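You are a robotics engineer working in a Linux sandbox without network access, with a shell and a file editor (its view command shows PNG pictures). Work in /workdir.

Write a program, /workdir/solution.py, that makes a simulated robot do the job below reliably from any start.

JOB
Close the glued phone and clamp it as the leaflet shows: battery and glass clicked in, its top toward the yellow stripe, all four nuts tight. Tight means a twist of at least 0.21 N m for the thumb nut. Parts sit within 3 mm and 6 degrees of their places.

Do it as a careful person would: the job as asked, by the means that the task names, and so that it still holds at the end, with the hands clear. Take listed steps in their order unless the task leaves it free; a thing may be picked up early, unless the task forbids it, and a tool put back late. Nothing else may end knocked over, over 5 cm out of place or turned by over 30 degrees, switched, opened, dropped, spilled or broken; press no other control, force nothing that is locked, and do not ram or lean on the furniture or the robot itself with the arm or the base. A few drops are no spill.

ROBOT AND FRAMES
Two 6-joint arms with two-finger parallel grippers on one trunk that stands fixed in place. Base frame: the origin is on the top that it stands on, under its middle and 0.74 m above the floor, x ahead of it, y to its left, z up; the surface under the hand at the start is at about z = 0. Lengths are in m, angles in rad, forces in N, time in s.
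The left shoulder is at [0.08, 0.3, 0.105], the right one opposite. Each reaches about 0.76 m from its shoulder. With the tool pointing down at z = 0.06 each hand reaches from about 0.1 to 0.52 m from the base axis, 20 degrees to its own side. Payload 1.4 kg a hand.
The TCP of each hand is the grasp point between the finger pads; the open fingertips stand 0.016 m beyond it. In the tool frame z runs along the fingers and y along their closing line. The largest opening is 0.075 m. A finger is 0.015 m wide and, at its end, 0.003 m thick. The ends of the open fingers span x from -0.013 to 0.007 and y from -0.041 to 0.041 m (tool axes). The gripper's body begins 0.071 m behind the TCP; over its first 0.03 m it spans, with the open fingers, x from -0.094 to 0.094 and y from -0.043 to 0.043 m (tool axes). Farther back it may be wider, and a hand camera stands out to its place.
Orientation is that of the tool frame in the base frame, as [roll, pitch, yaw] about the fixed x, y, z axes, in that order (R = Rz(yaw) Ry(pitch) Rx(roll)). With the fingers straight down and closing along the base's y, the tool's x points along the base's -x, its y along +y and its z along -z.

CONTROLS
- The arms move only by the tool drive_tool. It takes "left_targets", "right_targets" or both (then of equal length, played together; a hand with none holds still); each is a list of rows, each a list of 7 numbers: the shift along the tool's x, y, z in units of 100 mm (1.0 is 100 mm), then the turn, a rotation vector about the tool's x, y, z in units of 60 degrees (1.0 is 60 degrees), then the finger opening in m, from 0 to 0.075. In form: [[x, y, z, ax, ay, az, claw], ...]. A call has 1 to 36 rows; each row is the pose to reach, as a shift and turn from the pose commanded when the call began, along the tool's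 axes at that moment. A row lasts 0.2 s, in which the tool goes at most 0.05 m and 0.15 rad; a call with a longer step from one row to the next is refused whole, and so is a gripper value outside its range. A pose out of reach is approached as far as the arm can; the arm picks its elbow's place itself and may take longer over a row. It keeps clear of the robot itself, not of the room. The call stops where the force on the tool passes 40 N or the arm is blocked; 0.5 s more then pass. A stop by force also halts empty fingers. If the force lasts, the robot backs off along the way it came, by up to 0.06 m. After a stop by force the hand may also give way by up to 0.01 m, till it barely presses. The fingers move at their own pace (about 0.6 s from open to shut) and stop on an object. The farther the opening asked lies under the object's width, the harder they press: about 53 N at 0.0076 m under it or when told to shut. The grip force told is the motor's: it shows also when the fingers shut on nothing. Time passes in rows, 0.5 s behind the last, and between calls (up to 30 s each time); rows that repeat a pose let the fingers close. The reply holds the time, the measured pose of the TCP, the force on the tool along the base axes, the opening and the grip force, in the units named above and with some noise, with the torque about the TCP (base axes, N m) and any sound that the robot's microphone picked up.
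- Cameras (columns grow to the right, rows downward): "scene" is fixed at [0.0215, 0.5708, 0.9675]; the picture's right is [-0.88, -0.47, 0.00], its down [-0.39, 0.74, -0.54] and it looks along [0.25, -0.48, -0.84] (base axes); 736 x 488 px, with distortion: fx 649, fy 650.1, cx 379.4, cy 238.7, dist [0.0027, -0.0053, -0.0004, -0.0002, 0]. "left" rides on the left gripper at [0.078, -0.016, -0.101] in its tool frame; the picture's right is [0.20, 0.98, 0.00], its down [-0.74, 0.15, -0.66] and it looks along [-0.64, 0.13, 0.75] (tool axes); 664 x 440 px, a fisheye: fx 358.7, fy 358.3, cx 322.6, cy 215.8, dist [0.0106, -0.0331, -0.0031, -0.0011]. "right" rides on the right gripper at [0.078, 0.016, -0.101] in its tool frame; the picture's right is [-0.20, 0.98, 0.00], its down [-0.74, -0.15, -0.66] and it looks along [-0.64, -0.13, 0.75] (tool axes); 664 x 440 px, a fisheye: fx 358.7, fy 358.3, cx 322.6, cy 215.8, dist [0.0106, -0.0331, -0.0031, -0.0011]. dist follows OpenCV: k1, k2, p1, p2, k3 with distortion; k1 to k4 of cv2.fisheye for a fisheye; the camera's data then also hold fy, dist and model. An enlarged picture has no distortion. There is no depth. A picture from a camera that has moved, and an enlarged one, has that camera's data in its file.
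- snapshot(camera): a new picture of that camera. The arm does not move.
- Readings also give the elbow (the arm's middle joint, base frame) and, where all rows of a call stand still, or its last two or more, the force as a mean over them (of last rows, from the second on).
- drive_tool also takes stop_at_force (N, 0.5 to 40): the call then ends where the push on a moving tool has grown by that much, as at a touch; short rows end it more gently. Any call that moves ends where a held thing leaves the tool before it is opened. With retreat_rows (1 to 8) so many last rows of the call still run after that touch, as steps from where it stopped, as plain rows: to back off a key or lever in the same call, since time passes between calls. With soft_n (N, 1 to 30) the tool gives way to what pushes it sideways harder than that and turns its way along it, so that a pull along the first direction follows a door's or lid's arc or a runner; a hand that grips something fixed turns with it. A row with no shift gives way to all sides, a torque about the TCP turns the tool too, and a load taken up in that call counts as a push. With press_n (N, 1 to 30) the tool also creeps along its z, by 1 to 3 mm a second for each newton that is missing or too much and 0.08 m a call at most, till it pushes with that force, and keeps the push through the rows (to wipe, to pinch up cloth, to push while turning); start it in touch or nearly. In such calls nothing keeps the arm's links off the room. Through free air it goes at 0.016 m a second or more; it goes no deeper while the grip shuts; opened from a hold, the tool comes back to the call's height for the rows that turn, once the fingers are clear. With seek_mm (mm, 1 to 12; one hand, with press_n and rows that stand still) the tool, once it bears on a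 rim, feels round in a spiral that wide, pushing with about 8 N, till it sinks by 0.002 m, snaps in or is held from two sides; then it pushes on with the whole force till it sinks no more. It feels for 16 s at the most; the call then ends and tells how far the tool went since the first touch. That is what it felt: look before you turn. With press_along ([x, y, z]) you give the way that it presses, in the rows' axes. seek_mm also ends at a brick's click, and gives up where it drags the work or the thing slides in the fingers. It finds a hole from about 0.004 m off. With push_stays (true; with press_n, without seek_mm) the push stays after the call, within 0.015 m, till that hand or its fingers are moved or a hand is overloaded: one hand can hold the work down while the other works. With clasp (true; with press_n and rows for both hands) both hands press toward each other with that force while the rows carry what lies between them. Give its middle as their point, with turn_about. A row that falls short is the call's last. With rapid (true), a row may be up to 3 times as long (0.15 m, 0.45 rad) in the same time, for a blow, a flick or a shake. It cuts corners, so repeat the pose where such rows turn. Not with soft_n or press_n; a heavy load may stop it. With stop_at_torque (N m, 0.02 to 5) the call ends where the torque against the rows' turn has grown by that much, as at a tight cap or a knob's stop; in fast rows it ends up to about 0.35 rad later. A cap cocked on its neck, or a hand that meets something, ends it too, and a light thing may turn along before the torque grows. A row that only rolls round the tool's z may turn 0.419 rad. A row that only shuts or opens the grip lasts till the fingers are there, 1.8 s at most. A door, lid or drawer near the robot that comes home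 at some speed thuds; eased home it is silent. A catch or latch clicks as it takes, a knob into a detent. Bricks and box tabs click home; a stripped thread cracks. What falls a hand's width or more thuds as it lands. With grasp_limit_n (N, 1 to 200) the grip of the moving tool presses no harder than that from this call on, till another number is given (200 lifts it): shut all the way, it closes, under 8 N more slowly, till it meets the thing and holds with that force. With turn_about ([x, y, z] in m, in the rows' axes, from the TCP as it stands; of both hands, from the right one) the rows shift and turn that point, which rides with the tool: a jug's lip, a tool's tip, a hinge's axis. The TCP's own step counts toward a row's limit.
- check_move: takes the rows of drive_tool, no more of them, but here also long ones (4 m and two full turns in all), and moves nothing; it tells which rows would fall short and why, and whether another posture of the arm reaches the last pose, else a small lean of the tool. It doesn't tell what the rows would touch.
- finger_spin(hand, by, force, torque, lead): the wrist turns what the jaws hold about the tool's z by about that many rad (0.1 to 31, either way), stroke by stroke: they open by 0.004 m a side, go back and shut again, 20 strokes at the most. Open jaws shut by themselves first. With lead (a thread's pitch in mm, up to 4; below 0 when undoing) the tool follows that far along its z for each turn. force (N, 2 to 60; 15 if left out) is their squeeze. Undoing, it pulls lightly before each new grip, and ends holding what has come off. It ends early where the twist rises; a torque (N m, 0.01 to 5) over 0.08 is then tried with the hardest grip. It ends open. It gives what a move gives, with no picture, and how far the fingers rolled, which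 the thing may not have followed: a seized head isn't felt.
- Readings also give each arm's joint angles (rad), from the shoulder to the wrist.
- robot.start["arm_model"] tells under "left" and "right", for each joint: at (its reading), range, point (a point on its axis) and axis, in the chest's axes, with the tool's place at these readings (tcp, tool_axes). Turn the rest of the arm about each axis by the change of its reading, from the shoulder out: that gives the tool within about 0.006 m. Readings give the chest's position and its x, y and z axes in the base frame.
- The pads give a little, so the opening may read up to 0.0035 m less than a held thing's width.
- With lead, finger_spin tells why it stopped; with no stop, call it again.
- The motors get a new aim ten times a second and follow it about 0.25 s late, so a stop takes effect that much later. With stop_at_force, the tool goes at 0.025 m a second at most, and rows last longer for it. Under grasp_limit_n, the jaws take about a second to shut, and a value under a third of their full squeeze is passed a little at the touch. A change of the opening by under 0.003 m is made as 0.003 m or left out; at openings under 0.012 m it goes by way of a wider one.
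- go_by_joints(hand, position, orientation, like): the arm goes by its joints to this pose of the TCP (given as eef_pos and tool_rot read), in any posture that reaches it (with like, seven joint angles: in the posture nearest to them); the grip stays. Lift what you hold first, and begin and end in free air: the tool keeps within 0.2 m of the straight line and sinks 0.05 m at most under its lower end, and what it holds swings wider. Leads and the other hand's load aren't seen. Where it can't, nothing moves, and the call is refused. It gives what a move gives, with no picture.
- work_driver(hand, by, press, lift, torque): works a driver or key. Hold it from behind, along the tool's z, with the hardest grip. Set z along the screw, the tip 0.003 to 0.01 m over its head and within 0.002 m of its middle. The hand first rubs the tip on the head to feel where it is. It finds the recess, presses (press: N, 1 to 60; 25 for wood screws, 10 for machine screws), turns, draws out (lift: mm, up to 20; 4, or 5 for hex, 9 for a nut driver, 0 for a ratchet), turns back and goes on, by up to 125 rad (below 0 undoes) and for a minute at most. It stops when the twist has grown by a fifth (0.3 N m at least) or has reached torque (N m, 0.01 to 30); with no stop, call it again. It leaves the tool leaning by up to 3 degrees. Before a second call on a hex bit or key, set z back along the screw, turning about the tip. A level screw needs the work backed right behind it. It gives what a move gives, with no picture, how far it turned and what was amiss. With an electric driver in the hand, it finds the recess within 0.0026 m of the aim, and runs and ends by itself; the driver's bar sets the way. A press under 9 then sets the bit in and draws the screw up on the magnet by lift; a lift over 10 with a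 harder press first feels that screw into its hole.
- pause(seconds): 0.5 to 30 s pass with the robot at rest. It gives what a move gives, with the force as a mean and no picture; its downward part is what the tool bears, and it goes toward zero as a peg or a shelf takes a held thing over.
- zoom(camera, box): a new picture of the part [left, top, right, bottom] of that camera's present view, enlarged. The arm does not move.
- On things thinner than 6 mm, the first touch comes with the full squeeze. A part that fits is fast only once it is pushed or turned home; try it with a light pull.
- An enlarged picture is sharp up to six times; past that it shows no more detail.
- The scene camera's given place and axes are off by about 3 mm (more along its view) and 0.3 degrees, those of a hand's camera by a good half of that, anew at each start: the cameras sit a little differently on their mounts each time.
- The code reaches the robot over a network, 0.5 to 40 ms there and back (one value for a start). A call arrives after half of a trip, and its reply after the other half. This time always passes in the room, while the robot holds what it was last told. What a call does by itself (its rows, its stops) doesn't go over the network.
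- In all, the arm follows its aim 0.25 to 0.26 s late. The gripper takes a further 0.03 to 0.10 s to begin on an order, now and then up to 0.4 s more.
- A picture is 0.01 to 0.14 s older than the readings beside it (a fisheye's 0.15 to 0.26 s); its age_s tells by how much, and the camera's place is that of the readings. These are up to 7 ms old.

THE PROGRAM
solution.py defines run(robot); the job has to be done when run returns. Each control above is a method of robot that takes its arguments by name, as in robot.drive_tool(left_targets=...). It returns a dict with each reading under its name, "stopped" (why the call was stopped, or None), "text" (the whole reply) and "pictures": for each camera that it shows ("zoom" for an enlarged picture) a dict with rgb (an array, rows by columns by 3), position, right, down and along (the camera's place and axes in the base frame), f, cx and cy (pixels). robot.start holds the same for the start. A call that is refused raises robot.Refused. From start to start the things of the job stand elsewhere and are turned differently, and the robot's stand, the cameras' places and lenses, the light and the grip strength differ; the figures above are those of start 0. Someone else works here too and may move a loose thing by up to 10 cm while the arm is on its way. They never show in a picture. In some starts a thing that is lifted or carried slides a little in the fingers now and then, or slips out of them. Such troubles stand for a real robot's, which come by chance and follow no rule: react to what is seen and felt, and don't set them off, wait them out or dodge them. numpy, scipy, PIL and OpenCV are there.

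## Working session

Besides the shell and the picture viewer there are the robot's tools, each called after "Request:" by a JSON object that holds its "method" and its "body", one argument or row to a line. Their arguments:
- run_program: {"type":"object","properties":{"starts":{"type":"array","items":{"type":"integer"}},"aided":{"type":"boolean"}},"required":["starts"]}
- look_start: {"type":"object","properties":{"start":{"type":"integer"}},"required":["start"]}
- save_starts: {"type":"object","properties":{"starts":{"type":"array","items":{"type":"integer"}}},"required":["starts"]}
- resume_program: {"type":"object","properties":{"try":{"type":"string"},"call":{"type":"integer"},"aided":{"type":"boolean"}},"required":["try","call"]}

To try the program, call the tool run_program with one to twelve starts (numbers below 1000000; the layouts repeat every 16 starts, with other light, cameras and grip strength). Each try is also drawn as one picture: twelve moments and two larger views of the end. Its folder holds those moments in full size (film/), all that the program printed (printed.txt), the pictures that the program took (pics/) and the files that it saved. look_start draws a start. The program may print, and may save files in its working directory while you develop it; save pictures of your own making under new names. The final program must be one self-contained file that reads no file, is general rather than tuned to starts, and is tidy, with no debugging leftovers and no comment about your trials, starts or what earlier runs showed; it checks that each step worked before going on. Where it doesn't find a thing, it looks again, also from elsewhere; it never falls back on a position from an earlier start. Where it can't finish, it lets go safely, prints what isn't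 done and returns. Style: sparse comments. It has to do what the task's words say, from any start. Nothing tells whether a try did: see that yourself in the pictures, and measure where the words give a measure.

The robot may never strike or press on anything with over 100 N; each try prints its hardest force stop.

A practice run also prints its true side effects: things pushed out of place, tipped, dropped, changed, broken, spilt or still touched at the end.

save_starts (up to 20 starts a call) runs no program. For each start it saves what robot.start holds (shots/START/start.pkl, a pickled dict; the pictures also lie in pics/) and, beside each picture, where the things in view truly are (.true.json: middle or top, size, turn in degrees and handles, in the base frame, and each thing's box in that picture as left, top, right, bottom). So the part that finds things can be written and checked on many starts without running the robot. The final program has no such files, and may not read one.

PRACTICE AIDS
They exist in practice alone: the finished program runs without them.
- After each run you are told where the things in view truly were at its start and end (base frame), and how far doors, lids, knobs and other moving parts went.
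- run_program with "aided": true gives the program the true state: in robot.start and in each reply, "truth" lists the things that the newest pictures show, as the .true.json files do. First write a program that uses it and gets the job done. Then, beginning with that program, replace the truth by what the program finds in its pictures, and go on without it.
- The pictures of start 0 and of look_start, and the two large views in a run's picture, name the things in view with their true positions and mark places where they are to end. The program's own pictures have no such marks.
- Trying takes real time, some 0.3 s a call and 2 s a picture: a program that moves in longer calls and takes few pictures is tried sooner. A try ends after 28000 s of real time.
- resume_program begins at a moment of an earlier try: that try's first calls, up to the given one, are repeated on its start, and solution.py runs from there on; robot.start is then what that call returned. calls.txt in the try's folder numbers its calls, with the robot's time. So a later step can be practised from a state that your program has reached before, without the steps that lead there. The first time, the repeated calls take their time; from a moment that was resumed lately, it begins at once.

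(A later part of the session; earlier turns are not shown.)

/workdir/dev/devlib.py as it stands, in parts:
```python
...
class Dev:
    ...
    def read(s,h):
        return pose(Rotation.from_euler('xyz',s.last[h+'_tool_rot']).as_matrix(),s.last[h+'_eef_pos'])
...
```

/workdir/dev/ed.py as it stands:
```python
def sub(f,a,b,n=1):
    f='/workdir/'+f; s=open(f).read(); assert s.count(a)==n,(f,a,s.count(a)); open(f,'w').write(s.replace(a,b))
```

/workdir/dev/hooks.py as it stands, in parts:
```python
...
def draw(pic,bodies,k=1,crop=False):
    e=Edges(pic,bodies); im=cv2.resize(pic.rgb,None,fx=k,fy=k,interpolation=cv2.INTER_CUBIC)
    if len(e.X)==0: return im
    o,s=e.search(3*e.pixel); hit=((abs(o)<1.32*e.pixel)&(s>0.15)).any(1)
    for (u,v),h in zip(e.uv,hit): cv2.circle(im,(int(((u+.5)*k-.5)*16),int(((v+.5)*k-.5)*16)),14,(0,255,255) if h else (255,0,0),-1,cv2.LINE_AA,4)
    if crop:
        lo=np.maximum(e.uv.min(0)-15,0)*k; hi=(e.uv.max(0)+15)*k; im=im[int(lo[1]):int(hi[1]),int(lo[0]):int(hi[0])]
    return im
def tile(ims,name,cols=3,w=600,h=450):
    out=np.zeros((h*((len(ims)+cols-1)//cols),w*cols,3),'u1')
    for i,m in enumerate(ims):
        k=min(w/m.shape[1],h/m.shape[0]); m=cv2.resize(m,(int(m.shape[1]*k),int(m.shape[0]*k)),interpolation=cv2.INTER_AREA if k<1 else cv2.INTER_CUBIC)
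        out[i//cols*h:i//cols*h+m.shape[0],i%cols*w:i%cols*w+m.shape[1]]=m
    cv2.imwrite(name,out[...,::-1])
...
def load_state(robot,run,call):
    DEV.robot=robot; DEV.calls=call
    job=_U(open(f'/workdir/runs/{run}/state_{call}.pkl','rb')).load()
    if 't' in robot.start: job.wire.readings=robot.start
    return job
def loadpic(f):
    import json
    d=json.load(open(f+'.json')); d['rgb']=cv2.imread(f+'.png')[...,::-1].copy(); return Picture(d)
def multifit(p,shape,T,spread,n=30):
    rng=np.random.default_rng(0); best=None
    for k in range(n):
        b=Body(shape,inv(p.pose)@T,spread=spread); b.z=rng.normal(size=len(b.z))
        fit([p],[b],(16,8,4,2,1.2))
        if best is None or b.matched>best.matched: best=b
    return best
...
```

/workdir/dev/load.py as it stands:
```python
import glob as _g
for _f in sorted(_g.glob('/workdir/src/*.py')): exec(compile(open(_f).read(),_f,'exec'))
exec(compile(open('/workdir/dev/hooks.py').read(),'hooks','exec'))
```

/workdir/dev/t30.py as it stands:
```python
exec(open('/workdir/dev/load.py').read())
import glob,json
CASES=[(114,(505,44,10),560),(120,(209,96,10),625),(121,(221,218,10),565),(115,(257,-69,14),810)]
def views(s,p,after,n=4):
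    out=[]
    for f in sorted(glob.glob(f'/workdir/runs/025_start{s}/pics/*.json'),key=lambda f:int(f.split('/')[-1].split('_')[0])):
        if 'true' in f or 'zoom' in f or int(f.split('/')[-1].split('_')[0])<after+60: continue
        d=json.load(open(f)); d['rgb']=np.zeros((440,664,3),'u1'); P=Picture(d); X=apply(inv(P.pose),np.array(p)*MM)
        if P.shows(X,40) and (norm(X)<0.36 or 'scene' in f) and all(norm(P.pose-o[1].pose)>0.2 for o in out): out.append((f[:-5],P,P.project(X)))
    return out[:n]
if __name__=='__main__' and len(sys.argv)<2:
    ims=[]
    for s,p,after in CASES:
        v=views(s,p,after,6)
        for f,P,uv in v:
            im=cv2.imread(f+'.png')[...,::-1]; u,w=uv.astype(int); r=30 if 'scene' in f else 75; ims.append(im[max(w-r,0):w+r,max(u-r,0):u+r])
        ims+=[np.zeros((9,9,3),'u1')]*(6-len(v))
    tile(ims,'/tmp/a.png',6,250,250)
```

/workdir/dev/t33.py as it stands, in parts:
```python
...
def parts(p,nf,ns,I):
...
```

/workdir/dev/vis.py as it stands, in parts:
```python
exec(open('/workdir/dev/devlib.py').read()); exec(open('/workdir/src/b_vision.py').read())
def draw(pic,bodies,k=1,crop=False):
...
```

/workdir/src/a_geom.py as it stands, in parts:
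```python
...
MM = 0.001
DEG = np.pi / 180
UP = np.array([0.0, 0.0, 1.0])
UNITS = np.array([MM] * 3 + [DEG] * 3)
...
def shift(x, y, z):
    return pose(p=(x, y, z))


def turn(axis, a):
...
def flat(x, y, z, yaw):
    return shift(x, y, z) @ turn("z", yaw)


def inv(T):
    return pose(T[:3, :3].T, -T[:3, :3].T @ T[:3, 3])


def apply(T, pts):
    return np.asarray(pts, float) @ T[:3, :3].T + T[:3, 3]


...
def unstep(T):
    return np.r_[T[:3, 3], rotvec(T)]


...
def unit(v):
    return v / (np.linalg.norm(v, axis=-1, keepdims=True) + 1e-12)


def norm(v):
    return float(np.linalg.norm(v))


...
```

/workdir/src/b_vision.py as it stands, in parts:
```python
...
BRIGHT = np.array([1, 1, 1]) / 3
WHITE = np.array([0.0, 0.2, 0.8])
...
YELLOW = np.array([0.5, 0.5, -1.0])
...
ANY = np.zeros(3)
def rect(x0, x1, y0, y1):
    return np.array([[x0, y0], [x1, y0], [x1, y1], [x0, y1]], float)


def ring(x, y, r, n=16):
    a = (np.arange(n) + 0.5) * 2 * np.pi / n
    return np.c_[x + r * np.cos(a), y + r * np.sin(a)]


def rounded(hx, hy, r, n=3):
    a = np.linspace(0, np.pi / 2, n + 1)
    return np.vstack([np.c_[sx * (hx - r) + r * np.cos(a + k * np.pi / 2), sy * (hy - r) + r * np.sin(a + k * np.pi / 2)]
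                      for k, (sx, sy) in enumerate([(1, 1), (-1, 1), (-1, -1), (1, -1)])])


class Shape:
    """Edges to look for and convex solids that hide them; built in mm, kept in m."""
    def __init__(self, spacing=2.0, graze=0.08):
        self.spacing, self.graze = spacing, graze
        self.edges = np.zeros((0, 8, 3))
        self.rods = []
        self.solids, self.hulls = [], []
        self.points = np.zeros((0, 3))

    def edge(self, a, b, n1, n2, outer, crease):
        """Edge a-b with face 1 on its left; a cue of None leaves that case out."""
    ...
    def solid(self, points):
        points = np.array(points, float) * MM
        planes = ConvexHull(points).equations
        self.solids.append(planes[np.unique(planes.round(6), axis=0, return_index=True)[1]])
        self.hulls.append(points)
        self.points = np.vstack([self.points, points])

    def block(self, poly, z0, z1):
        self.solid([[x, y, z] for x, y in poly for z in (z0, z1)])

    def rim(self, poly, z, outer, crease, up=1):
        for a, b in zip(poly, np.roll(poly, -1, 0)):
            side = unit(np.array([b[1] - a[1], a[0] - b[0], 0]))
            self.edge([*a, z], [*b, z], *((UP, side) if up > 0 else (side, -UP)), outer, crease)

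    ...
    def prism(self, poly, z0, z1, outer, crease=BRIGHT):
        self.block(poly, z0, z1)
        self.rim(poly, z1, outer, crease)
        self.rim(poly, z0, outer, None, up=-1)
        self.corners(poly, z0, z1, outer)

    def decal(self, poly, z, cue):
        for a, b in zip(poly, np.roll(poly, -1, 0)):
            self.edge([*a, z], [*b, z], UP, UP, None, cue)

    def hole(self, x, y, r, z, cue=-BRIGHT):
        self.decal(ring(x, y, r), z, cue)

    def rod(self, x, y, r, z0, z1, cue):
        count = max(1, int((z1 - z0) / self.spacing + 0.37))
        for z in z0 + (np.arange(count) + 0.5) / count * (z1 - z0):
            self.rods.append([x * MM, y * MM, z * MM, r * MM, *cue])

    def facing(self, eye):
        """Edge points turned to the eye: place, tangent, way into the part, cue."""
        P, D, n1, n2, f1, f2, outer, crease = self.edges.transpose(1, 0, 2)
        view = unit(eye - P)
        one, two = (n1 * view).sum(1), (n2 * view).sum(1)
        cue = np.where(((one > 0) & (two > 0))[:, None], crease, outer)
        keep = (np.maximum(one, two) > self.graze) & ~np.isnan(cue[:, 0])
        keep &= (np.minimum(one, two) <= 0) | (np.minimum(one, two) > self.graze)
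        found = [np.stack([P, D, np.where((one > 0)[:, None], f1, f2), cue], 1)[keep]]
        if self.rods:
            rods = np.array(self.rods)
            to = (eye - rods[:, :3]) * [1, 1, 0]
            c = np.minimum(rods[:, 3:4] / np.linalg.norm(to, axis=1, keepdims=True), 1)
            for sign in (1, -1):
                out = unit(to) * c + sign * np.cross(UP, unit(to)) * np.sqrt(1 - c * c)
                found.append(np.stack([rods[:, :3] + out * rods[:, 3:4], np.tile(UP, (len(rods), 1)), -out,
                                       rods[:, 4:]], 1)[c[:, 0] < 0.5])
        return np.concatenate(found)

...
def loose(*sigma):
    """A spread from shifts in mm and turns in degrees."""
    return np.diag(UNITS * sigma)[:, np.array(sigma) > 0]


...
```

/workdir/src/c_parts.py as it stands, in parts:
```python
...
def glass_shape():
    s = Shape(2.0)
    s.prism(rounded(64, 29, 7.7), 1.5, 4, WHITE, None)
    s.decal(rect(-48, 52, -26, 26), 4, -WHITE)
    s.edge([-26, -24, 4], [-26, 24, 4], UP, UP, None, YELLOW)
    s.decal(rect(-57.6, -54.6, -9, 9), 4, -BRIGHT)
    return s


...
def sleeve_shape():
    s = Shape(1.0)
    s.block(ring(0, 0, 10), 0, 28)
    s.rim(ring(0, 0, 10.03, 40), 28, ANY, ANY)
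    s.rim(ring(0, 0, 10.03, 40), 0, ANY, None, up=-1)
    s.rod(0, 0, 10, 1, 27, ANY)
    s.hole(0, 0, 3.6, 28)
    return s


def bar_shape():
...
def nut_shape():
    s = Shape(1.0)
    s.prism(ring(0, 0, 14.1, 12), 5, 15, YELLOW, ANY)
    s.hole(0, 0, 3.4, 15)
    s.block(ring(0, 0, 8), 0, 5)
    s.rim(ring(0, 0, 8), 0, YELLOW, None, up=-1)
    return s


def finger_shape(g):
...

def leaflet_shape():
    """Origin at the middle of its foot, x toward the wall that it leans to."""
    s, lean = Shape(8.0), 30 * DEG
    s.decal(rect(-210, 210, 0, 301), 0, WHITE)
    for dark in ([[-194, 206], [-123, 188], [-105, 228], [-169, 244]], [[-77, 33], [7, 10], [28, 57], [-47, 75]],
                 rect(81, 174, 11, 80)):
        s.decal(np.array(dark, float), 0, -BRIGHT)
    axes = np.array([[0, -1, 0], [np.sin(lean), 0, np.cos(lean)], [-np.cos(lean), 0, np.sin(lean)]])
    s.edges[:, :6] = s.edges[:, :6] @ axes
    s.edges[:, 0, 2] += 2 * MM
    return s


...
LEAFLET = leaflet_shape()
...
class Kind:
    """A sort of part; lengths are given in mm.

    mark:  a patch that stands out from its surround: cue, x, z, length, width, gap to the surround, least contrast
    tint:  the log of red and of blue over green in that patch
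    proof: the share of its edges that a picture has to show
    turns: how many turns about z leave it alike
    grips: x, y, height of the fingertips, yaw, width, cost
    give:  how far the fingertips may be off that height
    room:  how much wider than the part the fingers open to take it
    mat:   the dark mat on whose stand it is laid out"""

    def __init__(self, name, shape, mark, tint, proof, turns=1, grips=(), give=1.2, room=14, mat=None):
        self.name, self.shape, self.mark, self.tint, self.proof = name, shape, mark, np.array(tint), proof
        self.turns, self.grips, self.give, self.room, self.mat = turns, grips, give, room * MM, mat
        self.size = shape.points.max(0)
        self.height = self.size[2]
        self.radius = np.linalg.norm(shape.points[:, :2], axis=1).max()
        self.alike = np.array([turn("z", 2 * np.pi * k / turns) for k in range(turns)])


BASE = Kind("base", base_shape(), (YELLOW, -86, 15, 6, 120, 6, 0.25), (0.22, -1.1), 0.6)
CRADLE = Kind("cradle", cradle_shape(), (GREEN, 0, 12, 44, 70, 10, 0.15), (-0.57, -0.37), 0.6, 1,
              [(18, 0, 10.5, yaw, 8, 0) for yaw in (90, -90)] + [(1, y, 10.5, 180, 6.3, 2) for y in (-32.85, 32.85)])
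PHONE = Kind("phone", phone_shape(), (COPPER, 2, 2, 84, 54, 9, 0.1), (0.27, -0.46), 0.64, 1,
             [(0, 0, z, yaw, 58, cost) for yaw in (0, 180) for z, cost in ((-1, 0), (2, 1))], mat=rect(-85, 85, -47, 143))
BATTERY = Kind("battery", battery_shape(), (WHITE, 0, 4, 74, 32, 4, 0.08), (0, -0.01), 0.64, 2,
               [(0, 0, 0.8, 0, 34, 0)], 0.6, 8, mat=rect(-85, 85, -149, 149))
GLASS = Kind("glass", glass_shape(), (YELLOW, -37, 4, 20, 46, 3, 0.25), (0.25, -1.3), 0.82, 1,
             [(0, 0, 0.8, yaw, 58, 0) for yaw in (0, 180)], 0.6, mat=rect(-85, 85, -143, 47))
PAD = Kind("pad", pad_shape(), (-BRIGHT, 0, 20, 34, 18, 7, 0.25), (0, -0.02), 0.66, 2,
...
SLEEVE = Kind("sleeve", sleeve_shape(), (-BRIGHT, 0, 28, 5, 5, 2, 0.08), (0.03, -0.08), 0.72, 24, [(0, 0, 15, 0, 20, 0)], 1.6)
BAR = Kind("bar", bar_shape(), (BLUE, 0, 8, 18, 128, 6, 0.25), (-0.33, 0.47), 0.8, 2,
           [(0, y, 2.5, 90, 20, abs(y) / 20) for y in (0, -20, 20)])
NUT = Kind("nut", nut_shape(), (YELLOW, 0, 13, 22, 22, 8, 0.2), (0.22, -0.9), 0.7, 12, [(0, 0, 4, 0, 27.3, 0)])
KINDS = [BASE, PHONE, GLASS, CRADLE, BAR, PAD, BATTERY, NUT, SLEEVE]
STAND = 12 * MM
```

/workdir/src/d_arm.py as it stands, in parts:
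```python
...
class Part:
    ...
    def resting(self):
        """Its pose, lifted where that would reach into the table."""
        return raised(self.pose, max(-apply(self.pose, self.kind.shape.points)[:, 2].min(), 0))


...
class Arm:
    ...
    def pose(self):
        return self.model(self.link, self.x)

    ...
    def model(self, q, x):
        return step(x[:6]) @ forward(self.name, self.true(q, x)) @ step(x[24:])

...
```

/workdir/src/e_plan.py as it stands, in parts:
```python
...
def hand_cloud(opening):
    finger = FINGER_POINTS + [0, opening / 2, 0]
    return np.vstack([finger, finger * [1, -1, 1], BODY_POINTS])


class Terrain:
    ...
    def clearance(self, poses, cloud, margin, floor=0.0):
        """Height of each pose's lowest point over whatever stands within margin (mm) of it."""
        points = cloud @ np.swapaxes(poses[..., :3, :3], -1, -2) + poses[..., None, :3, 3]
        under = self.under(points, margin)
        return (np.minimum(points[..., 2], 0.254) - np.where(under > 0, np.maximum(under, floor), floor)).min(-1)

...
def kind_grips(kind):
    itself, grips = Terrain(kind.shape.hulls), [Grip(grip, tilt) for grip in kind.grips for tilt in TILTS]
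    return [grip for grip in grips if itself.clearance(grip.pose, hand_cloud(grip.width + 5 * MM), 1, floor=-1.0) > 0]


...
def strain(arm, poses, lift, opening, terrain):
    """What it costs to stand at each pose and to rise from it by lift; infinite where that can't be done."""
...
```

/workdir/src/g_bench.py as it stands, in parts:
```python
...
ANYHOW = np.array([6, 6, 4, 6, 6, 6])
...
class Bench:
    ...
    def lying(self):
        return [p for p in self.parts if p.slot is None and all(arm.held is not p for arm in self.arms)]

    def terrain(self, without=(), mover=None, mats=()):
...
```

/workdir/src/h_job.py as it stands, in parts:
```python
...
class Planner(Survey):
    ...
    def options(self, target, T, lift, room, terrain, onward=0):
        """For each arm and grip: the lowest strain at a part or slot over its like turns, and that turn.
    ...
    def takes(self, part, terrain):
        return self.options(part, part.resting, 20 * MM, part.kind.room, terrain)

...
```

```bash
cd /workdir && cat > dev/t31.py <<'E'
exec(open('/workdir/dev/load.py').read())
class R: start={}
for run,call,T in [('025_start116',489,flat(.24,.122,0,np.pi)@turn('x',1*DEG)),('025_start116',489,flat(.24,.122,0,np.pi)),('025_start123',397,flat(.282,.026,-.001,-163*DEG))]:
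    job=load_state(R(),run,call)
    p=Part(job.belief,GLASS,T,ANYHOW); job.parts.append(p)
    print(run,[(q.kind.name,(q.pose[:3,3]/MM).round().tolist()) for q in job.lying() if norm((q.pose-T)[:2,3])<.2])
    ter=job.terrain(without=[p])
    tk=job.takes(p,ter); print(len(tk),len(job.options(p,p.resting,20*MM,p.kind.room,None)))
    for arm in job.arms:
        for g in kind_grips(GLASS)[:3]:
            P=(p.resting@g.pose)[None]; cl=hand_cloud(g.width+p.kind.room)
            print(arm.name,g.tilt/DEG,ter.clearance(P,cl,2,floor=.5*MM)/MM,strain(arm,P,20*MM,g.width+p.kind.room,None))
E
python3 dev/t31.py
```

```text
025_start116 [('nut', [321.0, 15.0, -0.0]), ('sleeve', [172.0, 70.0, 0.0]), ('glass', [240.0, 122.0, 0.0])]
0 37
left 0.0 [-0.38] [inf]
left 5.0 [-0.51] [inf]
left 10.0 [-0.64] [inf]
right 0.0 [-0.38] [1.39]
right 5.0 [-0.51] [inf]
right 10.0 [-0.64] [inf]
025_start116 [('nut', [321.0, 15.0, -0.0]), ('sleeve', [172.0, 70.0, 0.0]), ('glass', [240.0, 122.0, 0.0])]
19 37
left 0.0 [0.3] [inf]
left 5.0 [0.17] [inf]
left 10.0 [0.04] [inf]
right 0.0 [0.3] [1.43]
right 5.0 [0.17] [inf]
right 10.0 [0.04] [inf]
025_start123 [('nut', [212.0, 119.0, 1.0]), ('sleeve', [239.0, -33.0, 0.0]), ('glass', [282.0, 26.0, -1.0])]
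0 36
left 0.0 [-0.7] [0.01]
left 5.0 [-0.83] [0.23]
left 10.0 [-0.96] [0.77]
right 0.0 [-0.7] [inf]
right 5.0 [-0.83] [inf]
right 10.0 [-0.96] [inf]
```

```bash
cd /workdir && for s in 112 113 117 118 122; do echo == $s; grep "DROP\|= confirm" runs/025_start$s/log.txt | tail -2 | cut -c1-120;  grep DROP runs/025_start$s/log.txt | tail -1; done
cat > dev/t32.py <<'E'
exec(open('/workdir/dev/load.py').read())
import glob
class R: start={}
def obs(run):
    out=[]
    with open(f'/workdir/runs/{run}/obs.pkl','rb') as f:
        while True:
            try: out.append(pickle.load(f))
            except EOFError: return out
def case(s,kind):
    run=f'025_start{s}'; o=[o for o in obs(run) if o['kind']==kind.name and o['sup']>kind.proof-.05 and o['eye']!='scene'][-1]
    call=max(c for c in (int(f.split('_')[-1][:-4]) for f in glob.glob(f'/workdir/runs/{run}/state_*')) if c<=o['call'])
    job=load_state(R(),run,call); arm=job.arms[o['eye']=='right']
    p=Part(job.belief,kind,arm.model(o['link'],arm.x)@o['mount']@o['T'],ANYHOW); job.parts.append(p)
    return job,p,o,call
CASES=[(112,GLASS),(117,GLASS),(113,BATTERY),(118,BATTERY),(116,GLASS),(123,GLASS)]
if __name__=='__main__' and len(sys.argv)<2:
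    ims=[]
    for s,kind in CASES[:4]:
        job,p,o,call=case(s,kind); print(s,call,o['call'],o['truth'],'in base',unstep(inv(job.base.pose)@p.pose)/UNITS,'slope x,y',np.degrees(np.arcsin(p.pose[2,:2])))
        ims.append(cv2.imread(f'/workdir/runs/025_start{s}/dbg/{o["call"]:04d}_{kind.name}.jpg')[...,::-1])
    fs=sorted(glob.glob('/workdir/runs/025_start122/film/*')); print(fs[-3:])
    ims+=[cv2.imread(f)[...,::-1] for f in fs[-2:]]
    tile(ims,'/tmp/a.png',3,660,440)
E
python3 dev/t32.py
```

```text
== 112
[473]  = confirm glass@[472. 107.  10.]/-80/17 | left  glass
[479]  = confirm glass@[472. 106.  10.]/-80/17 | left  glass
[390] DROP glass [429.  72.  74.]
== 113
[647]  = confirm battery@[ 392. -217.   13.]/35/22 | right  battery
[653]  = confirm battery@[ 392. -217.   13.]/35/22 | right  battery
[377] DROP battery [ 384. -148.   74.]
== 117
[479]  = confirm glass@[ 439. -131.   10.]/-66/17 | right  glass
[485]  = confirm glass@[ 438. -131.   10.]/-66/17 | right  glass
[375] DROP glass [ 395. -176.   77.]
== 118
[461]  = confirm battery@[377.  51.  25.]/15/1 | left  battery
[467]  = confirm battery@[378.  51.  24.]/15/1 | left  battery
[315] DROP battery [379.  36.  73.]
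== 122
[264]  = confirm cradle@[244. 168.   0.]/97/0 | right  cradle
[308] DROP cradle [335.  15.  83.]
[308] DROP cradle [335.  15.  83.]
112 474 478 [] in base [-89.61  91.88   9.69 -16.83   0.64  11.98] slope x,y [ -2.46 -16.78]
117 480 484 [] in base [-112.56   83.6     8.33  -17.54   -1.33   26.73] slope x,y [ -2.83 -17.27]
113 648 652 [([0.401, -0.217, 0.014], -147.0, 23, [0.0, 0.028])] in base [  1.5  -79.44   9.91  18.46  -7.46  25.74] slope x,y [11.17 16.49]
118 462 466 [([0.375, 0.05, 0.028], -166.0, 180, [0.026, 0.03])] in base [  -3.1     1.89   22.03   -2.8     4.29 -179.19] slope x,y [ 1.62 -2.66]
['/workdir/runs/025_start122/film/09_375s.png', '/workdir/runs/025_start122/film/10_516s.png', '/workdir/runs/025_start122/film/11_559s.png']
```

View /tmp/a.png

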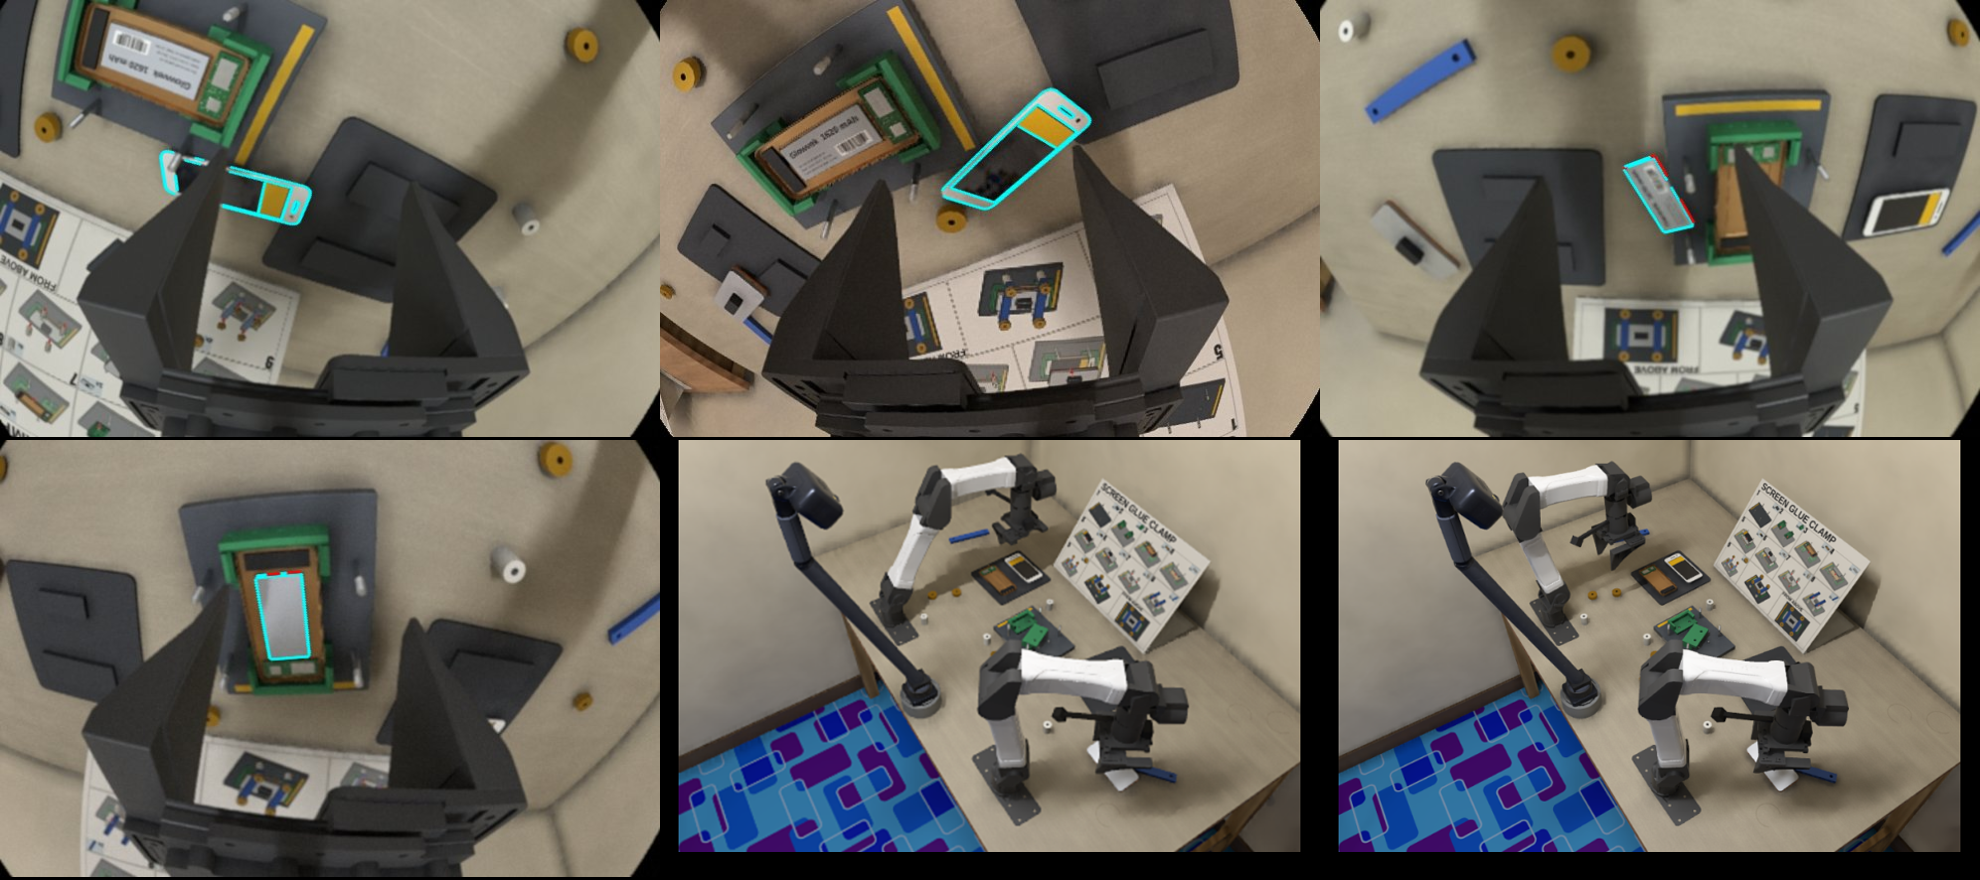

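```bash
cd /workdir && cp -r src dev/src_v1 && cat dev/ed.py && cat > /tmp/e.py <<'E'
exec(open('dev/ed.py').read())
f='src/b_vision.py'
sub(f,'''        self.rods = []
        self.solids, self.hulls = [], []
        self.points = np.zeros((0, 3))
''','''        self.rods, self.axis = [], UP
        self.solids, self.hulls = [], []
        self.points = np.zeros((0, 3))

    def placed(self, T):
        s = Shape(graze=self.graze)
        s.edges = self.edges.copy()
        s.edges[:, :6] = s.edges[:, :6] @ T[:3, :3].T
        s.edges[:, 0] += T[:3, 3]
        s.rods, s.axis = [[*apply(T, rod[:3]), *rod[3:]] for rod in self.rods], T[:3, :3] @ self.axis
        for hull in self.hulls:
            s.solid(apply(T, hull) / MM)
        return s
''')
sub(f,'''    def decal(self, poly, z, cue):
        for a, b in zip(poly, np.roll(poly, -1, 0)):
            self.edge([*a, z], [*b, z], UP, UP, None, cue)

    def hole(self, x, y, r, z, cue=-BRIGHT):
        self.decal(ring(x, y, r), z, cue)
''','''    def decal(self, poly, z, cue, up=1):
        for a, b in zip(poly[::up], np.roll(poly[::up], -1, 0)):
            self.edge([*a, z], [*b, z], up * UP, up * UP, None, cue)

    def hole(self, x, y, r, z, cue=-BRIGHT, up=1):
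        self.decal(ring(x, y, r), z, cue, up)
''')
sub(f,'''            to = (eye - rods[:, :3]) * [1, 1, 0]
''','''            to = np.cross(self.axis, np.cross(eye - rods[:, :3], self.axis))
''')
sub(f,"np.cross(UP, unit(to))","np.cross(self.axis, unit(to))")
sub(f,"np.tile(UP, (len(rods), 1))","np.tile(self.axis, (len(rods), 1))")
f='src/c_parts.py'
sub(f,'''    s.prism(rounded(64, 29, 7.7), 1.5, 4, WHITE, None)
''','''    s.prism(rounded(64, 29, 7.7), 1.5, 4, WHITE, None)
    s.block(rounded(62, 27, 6), 0, 1.5)
''')
sub(f,'''    s.rim(ring(0, 0, 10.03, 40), 28, ANY, ANY)
    s.rim(ring(0, 0, 10.03, 40), 0, ANY, None, up=-1)
    s.rod(0, 0, 10, 1, 27, ANY)
    s.hole(0, 0, 3.6, 28)
''','''    s.rod(0, 0, 10, 1, 27, ANY)
    for z, up in ((28, 1), (0, -1)):
        s.rim(ring(0, 0, 10.03, 40), z, ANY, ANY, up)
        s.hole(0, 0, 3.6, z, up=up)
''')
sub(f,'''    s.hole(0, 0, 3.4, 15)
    s.block(ring(0, 0, 8), 0, 5)
    s.rim(ring(0, 0, 8), 0, YELLOW, None, up=-1)
''','''    s.block(ring(0, 0, 8), 0, 5)
    s.rim(ring(0, 0, 8), 0, YELLOW, ANY, up=-1)
    for z, up in ((15, 1), (0, -1)):
        s.hole(0, 0, 3.4, z, up=up)
''')
sub(f,'''def leaflet_shape():''','''def leaflet_shape():''')
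sub(f,'''    axes = np.array([[0, -1, 0], [np.sin(lean), 0, np.cos(lean)], [-np.cos(lean), 0, np.sin(lean)]])
    s.edges[:, :6] = s.edges[:, :6] @ axes
    s.edges[:, 0, 2] += 2 * MM
    return s
''','''    return s.placed(shift(0, 0, 2 * MM) @ turn("z", -90 * DEG) @ turn("x", 60 * DEG))
''')
sub(f,"    s, lean = Shape(8.0), 30 * DEG\n","    s = Shape(8.0)\n")
sub(f,'''    mat:   the dark mat on whose stand it is laid out"""

    def __init__(self, name, shape, mark, tint, proof, turns=1, grips=(), give=1.2, room=14, mat=None):
        self.name, self.shape, self.mark, self.tint, self.proof = name, shape, mark, np.array(tint), proof
        self.turns, self.grips, self.give, self.room, self.mat = turns, grips, give, room * MM, mat
''','''    slide: how far along the part a grip may be shifted where the fingers have little room
    mat:   the dark mat on whose stand it is laid out"""

    def __init__(self, name, shape, mark, tint, proof, turns=1, grips=(), give=1.2, room=14, slide=0, mat=None):
        self.name, self.shape, self.mark, self.tint, self.proof = name, shape, mark, np.array(tint), proof
        self.turns, self.grips, self.give, self.room, self.slide, self.mat = turns, grips, give, room * MM, slide, mat
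        self.upright = self
''')
sub(f,'''for k in range(turns)])

''','''for k in range(turns)])

    def toppled(self, x, z, angle, mark, turns, grips):
        """The same part lying on its side or head, as a kind of its own."""
        shape = self.shape.placed(shift(x * MM, 0, z * MM) @ turn("y", angle * DEG))
        kind = Kind("toppled " + self.name, shape, mark, self.tint, 0.8, turns, grips)
        kind.upright = self
        return kind

''')
sub(f,"for y in (-32.85, 32.85)])","for y in (-32.85, 32.85)], slide=6)")
sub(f,"for z, cost in ((-1, 0), (2, 1))], mat=rect(-85, 85, -47, 143))","for z, cost in ((-1, 0), (2, 1))],\n             slide=44, mat=rect(-85, 85, -47, 143))")
sub(f,"0.6, 8, mat=","0.6, 8, slide=26, mat=")
sub(f,"0.6, mat=rect(-85, 85, -143","0.6, slide=46, mat=rect(-85, 85, -143")
sub(f,"for y in (0, -20, 20)])","for y in (0, -20, 20)], slide=34)")
sub(f,'''STAND = 12 * MM''','''TOPPLED = [SLEEVE.toppled(-14, 10, 90, (WHITE, 0, 15, 22, 14, 6, 0.04), 2, [(0, 0, 3.5, 0, 20, 0)]),
           NUT.toppled(-10, 13.6, 90, (YELLOW, 0, 16, 12, 22, 9, 0.2), 1, [(0, 0, 7.5, yaw, 27.3, 0) for yaw in (0, 180)]),
           NUT.toppled(0, 15, 180, (YELLOW, 0, 9, 22, 22, 8, 0.2), 12, [(0, 0, 1.5, 0, 27.3, 0)])]
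STAND = 12 * MM''')
E
python3 /tmp/e.py && cat > dev/t33.py <<'E'
import sys; sys.argv.append('x')
exec(open('/workdir/dev/t30.py').read())
old={}; 
for f in sorted(glob.glob('/workdir/dev/src_v1/[abc]_*.py')): exec(open(f).read(),old)
print('leaflet diff',np.nanmax(abs(old['LEAFLET'].edges-LEAFLET.edges)))
ims=[]
for s,p,after in CASES:
    fam=NUT if s==115 else SLEEVE
    for f,P,uv in views(s,p,after,6):
        pic=loadpic(f); out=[]
        for form in [fam]+[k for k in TOPPLED if k.upright is fam]:
            best=None
            for yaw in np.arange(0,360/form.turns,20):
                for dx,dy in [(0,0),(12,0),(-12,0),(0,12),(0,-12)]:
                    b=multifit(pic,form.shape,flat((p[0]+dx)*MM,(p[1]+dy)*MM,0,yaw*DEG),loose(8,8,5,6,6,10),3)
                    if b.count>10 and (best is None or b.support>best.support): best=b
            out.append(f'{form.name} {best.support:.2f} n{best.count:.0f}' if best else '-')
            if form is not fam and len(out)==2 and best: ims.append(draw(pic,[best],4,True))
        print(s,f.split('/')[-1],out,flush=True)
tile(ims,'/tmp/a.png',6,300,300)
E
time python3 dev/t33.py
```

```text
def sub(f,a,b,n=1):
    f='/workdir/'+f; s=open(f).read(); assert s.count(a)==n,(f,a,s.count(a)); open(f,'w').write(s.replace(a,b))
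leaflet diff 1.6653345369377348e-16
114 697_scene ['sleeve 0.80 n100', 'toppled sleeve 0.98 n64']
120 697_left ['sleeve 0.35 n86', 'toppled sleeve 0.95 n55']
120 844_left ['sleeve 0.61 n99', 'toppled sleeve 0.99 n63']
120 860_scene ['sleeve 0.77 n83', 'toppled sleeve 1.00 n65']
120 875_left ['sleeve 0.59 n81', 'toppled sleeve 0.88 n102']
120 879_left ['sleeve 0.50 n93', 'toppled sleeve 0.88 n103']
120 969_left ['sleeve 0.52 n92', 'toppled sleeve 0.97 n64']
121 672_left ['sleeve 0.48 n75', 'toppled sleeve 0.98 n64']
121 676_left ['sleeve 0.47 n68', 'toppled sleeve 1.00 n64']
121 680_left ['sleeve 0.69 n93', 'toppled sleeve 0.99 n101']
121 697_left ['sleeve 0.49 n96', 'toppled sleeve 0.93 n101']
121 700_scene ['sleeve 0.76 n94', 'toppled sleeve 0.97 n102']
121 739_left ['sleeve 0.53 n98', 'toppled sleeve 0.92 n102']
115 880_right ['nut 0.71 n141', 'toppled nut 1.00 n123', 'toppled nut 0.73 n119']
115 956_right ['nut 0.64 n121', 'toppled nut 0.96 n110', 'toppled nut 0.60 n142']
115 964_right ['nut 0.67 n140', 'toppled nut 0.94 n137', 'toppled nut 0.65 n121']
115 1044_scene ['nut 0.80 n143', 'toppled nut 0.93 n128', 'toppled nut 0.90 n138']
115 1080_right ['nut 0.61 n141', 'toppled nut 0.96 n139', 'toppled nut 0.61 n145']
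115 1100_left ['nut 0.46 n137', 'toppled nut 0.79 n101', 'toppled nut 0.48 n109']
real	0m34.794s
user	0m33.974s
sys	0m0.446s
```

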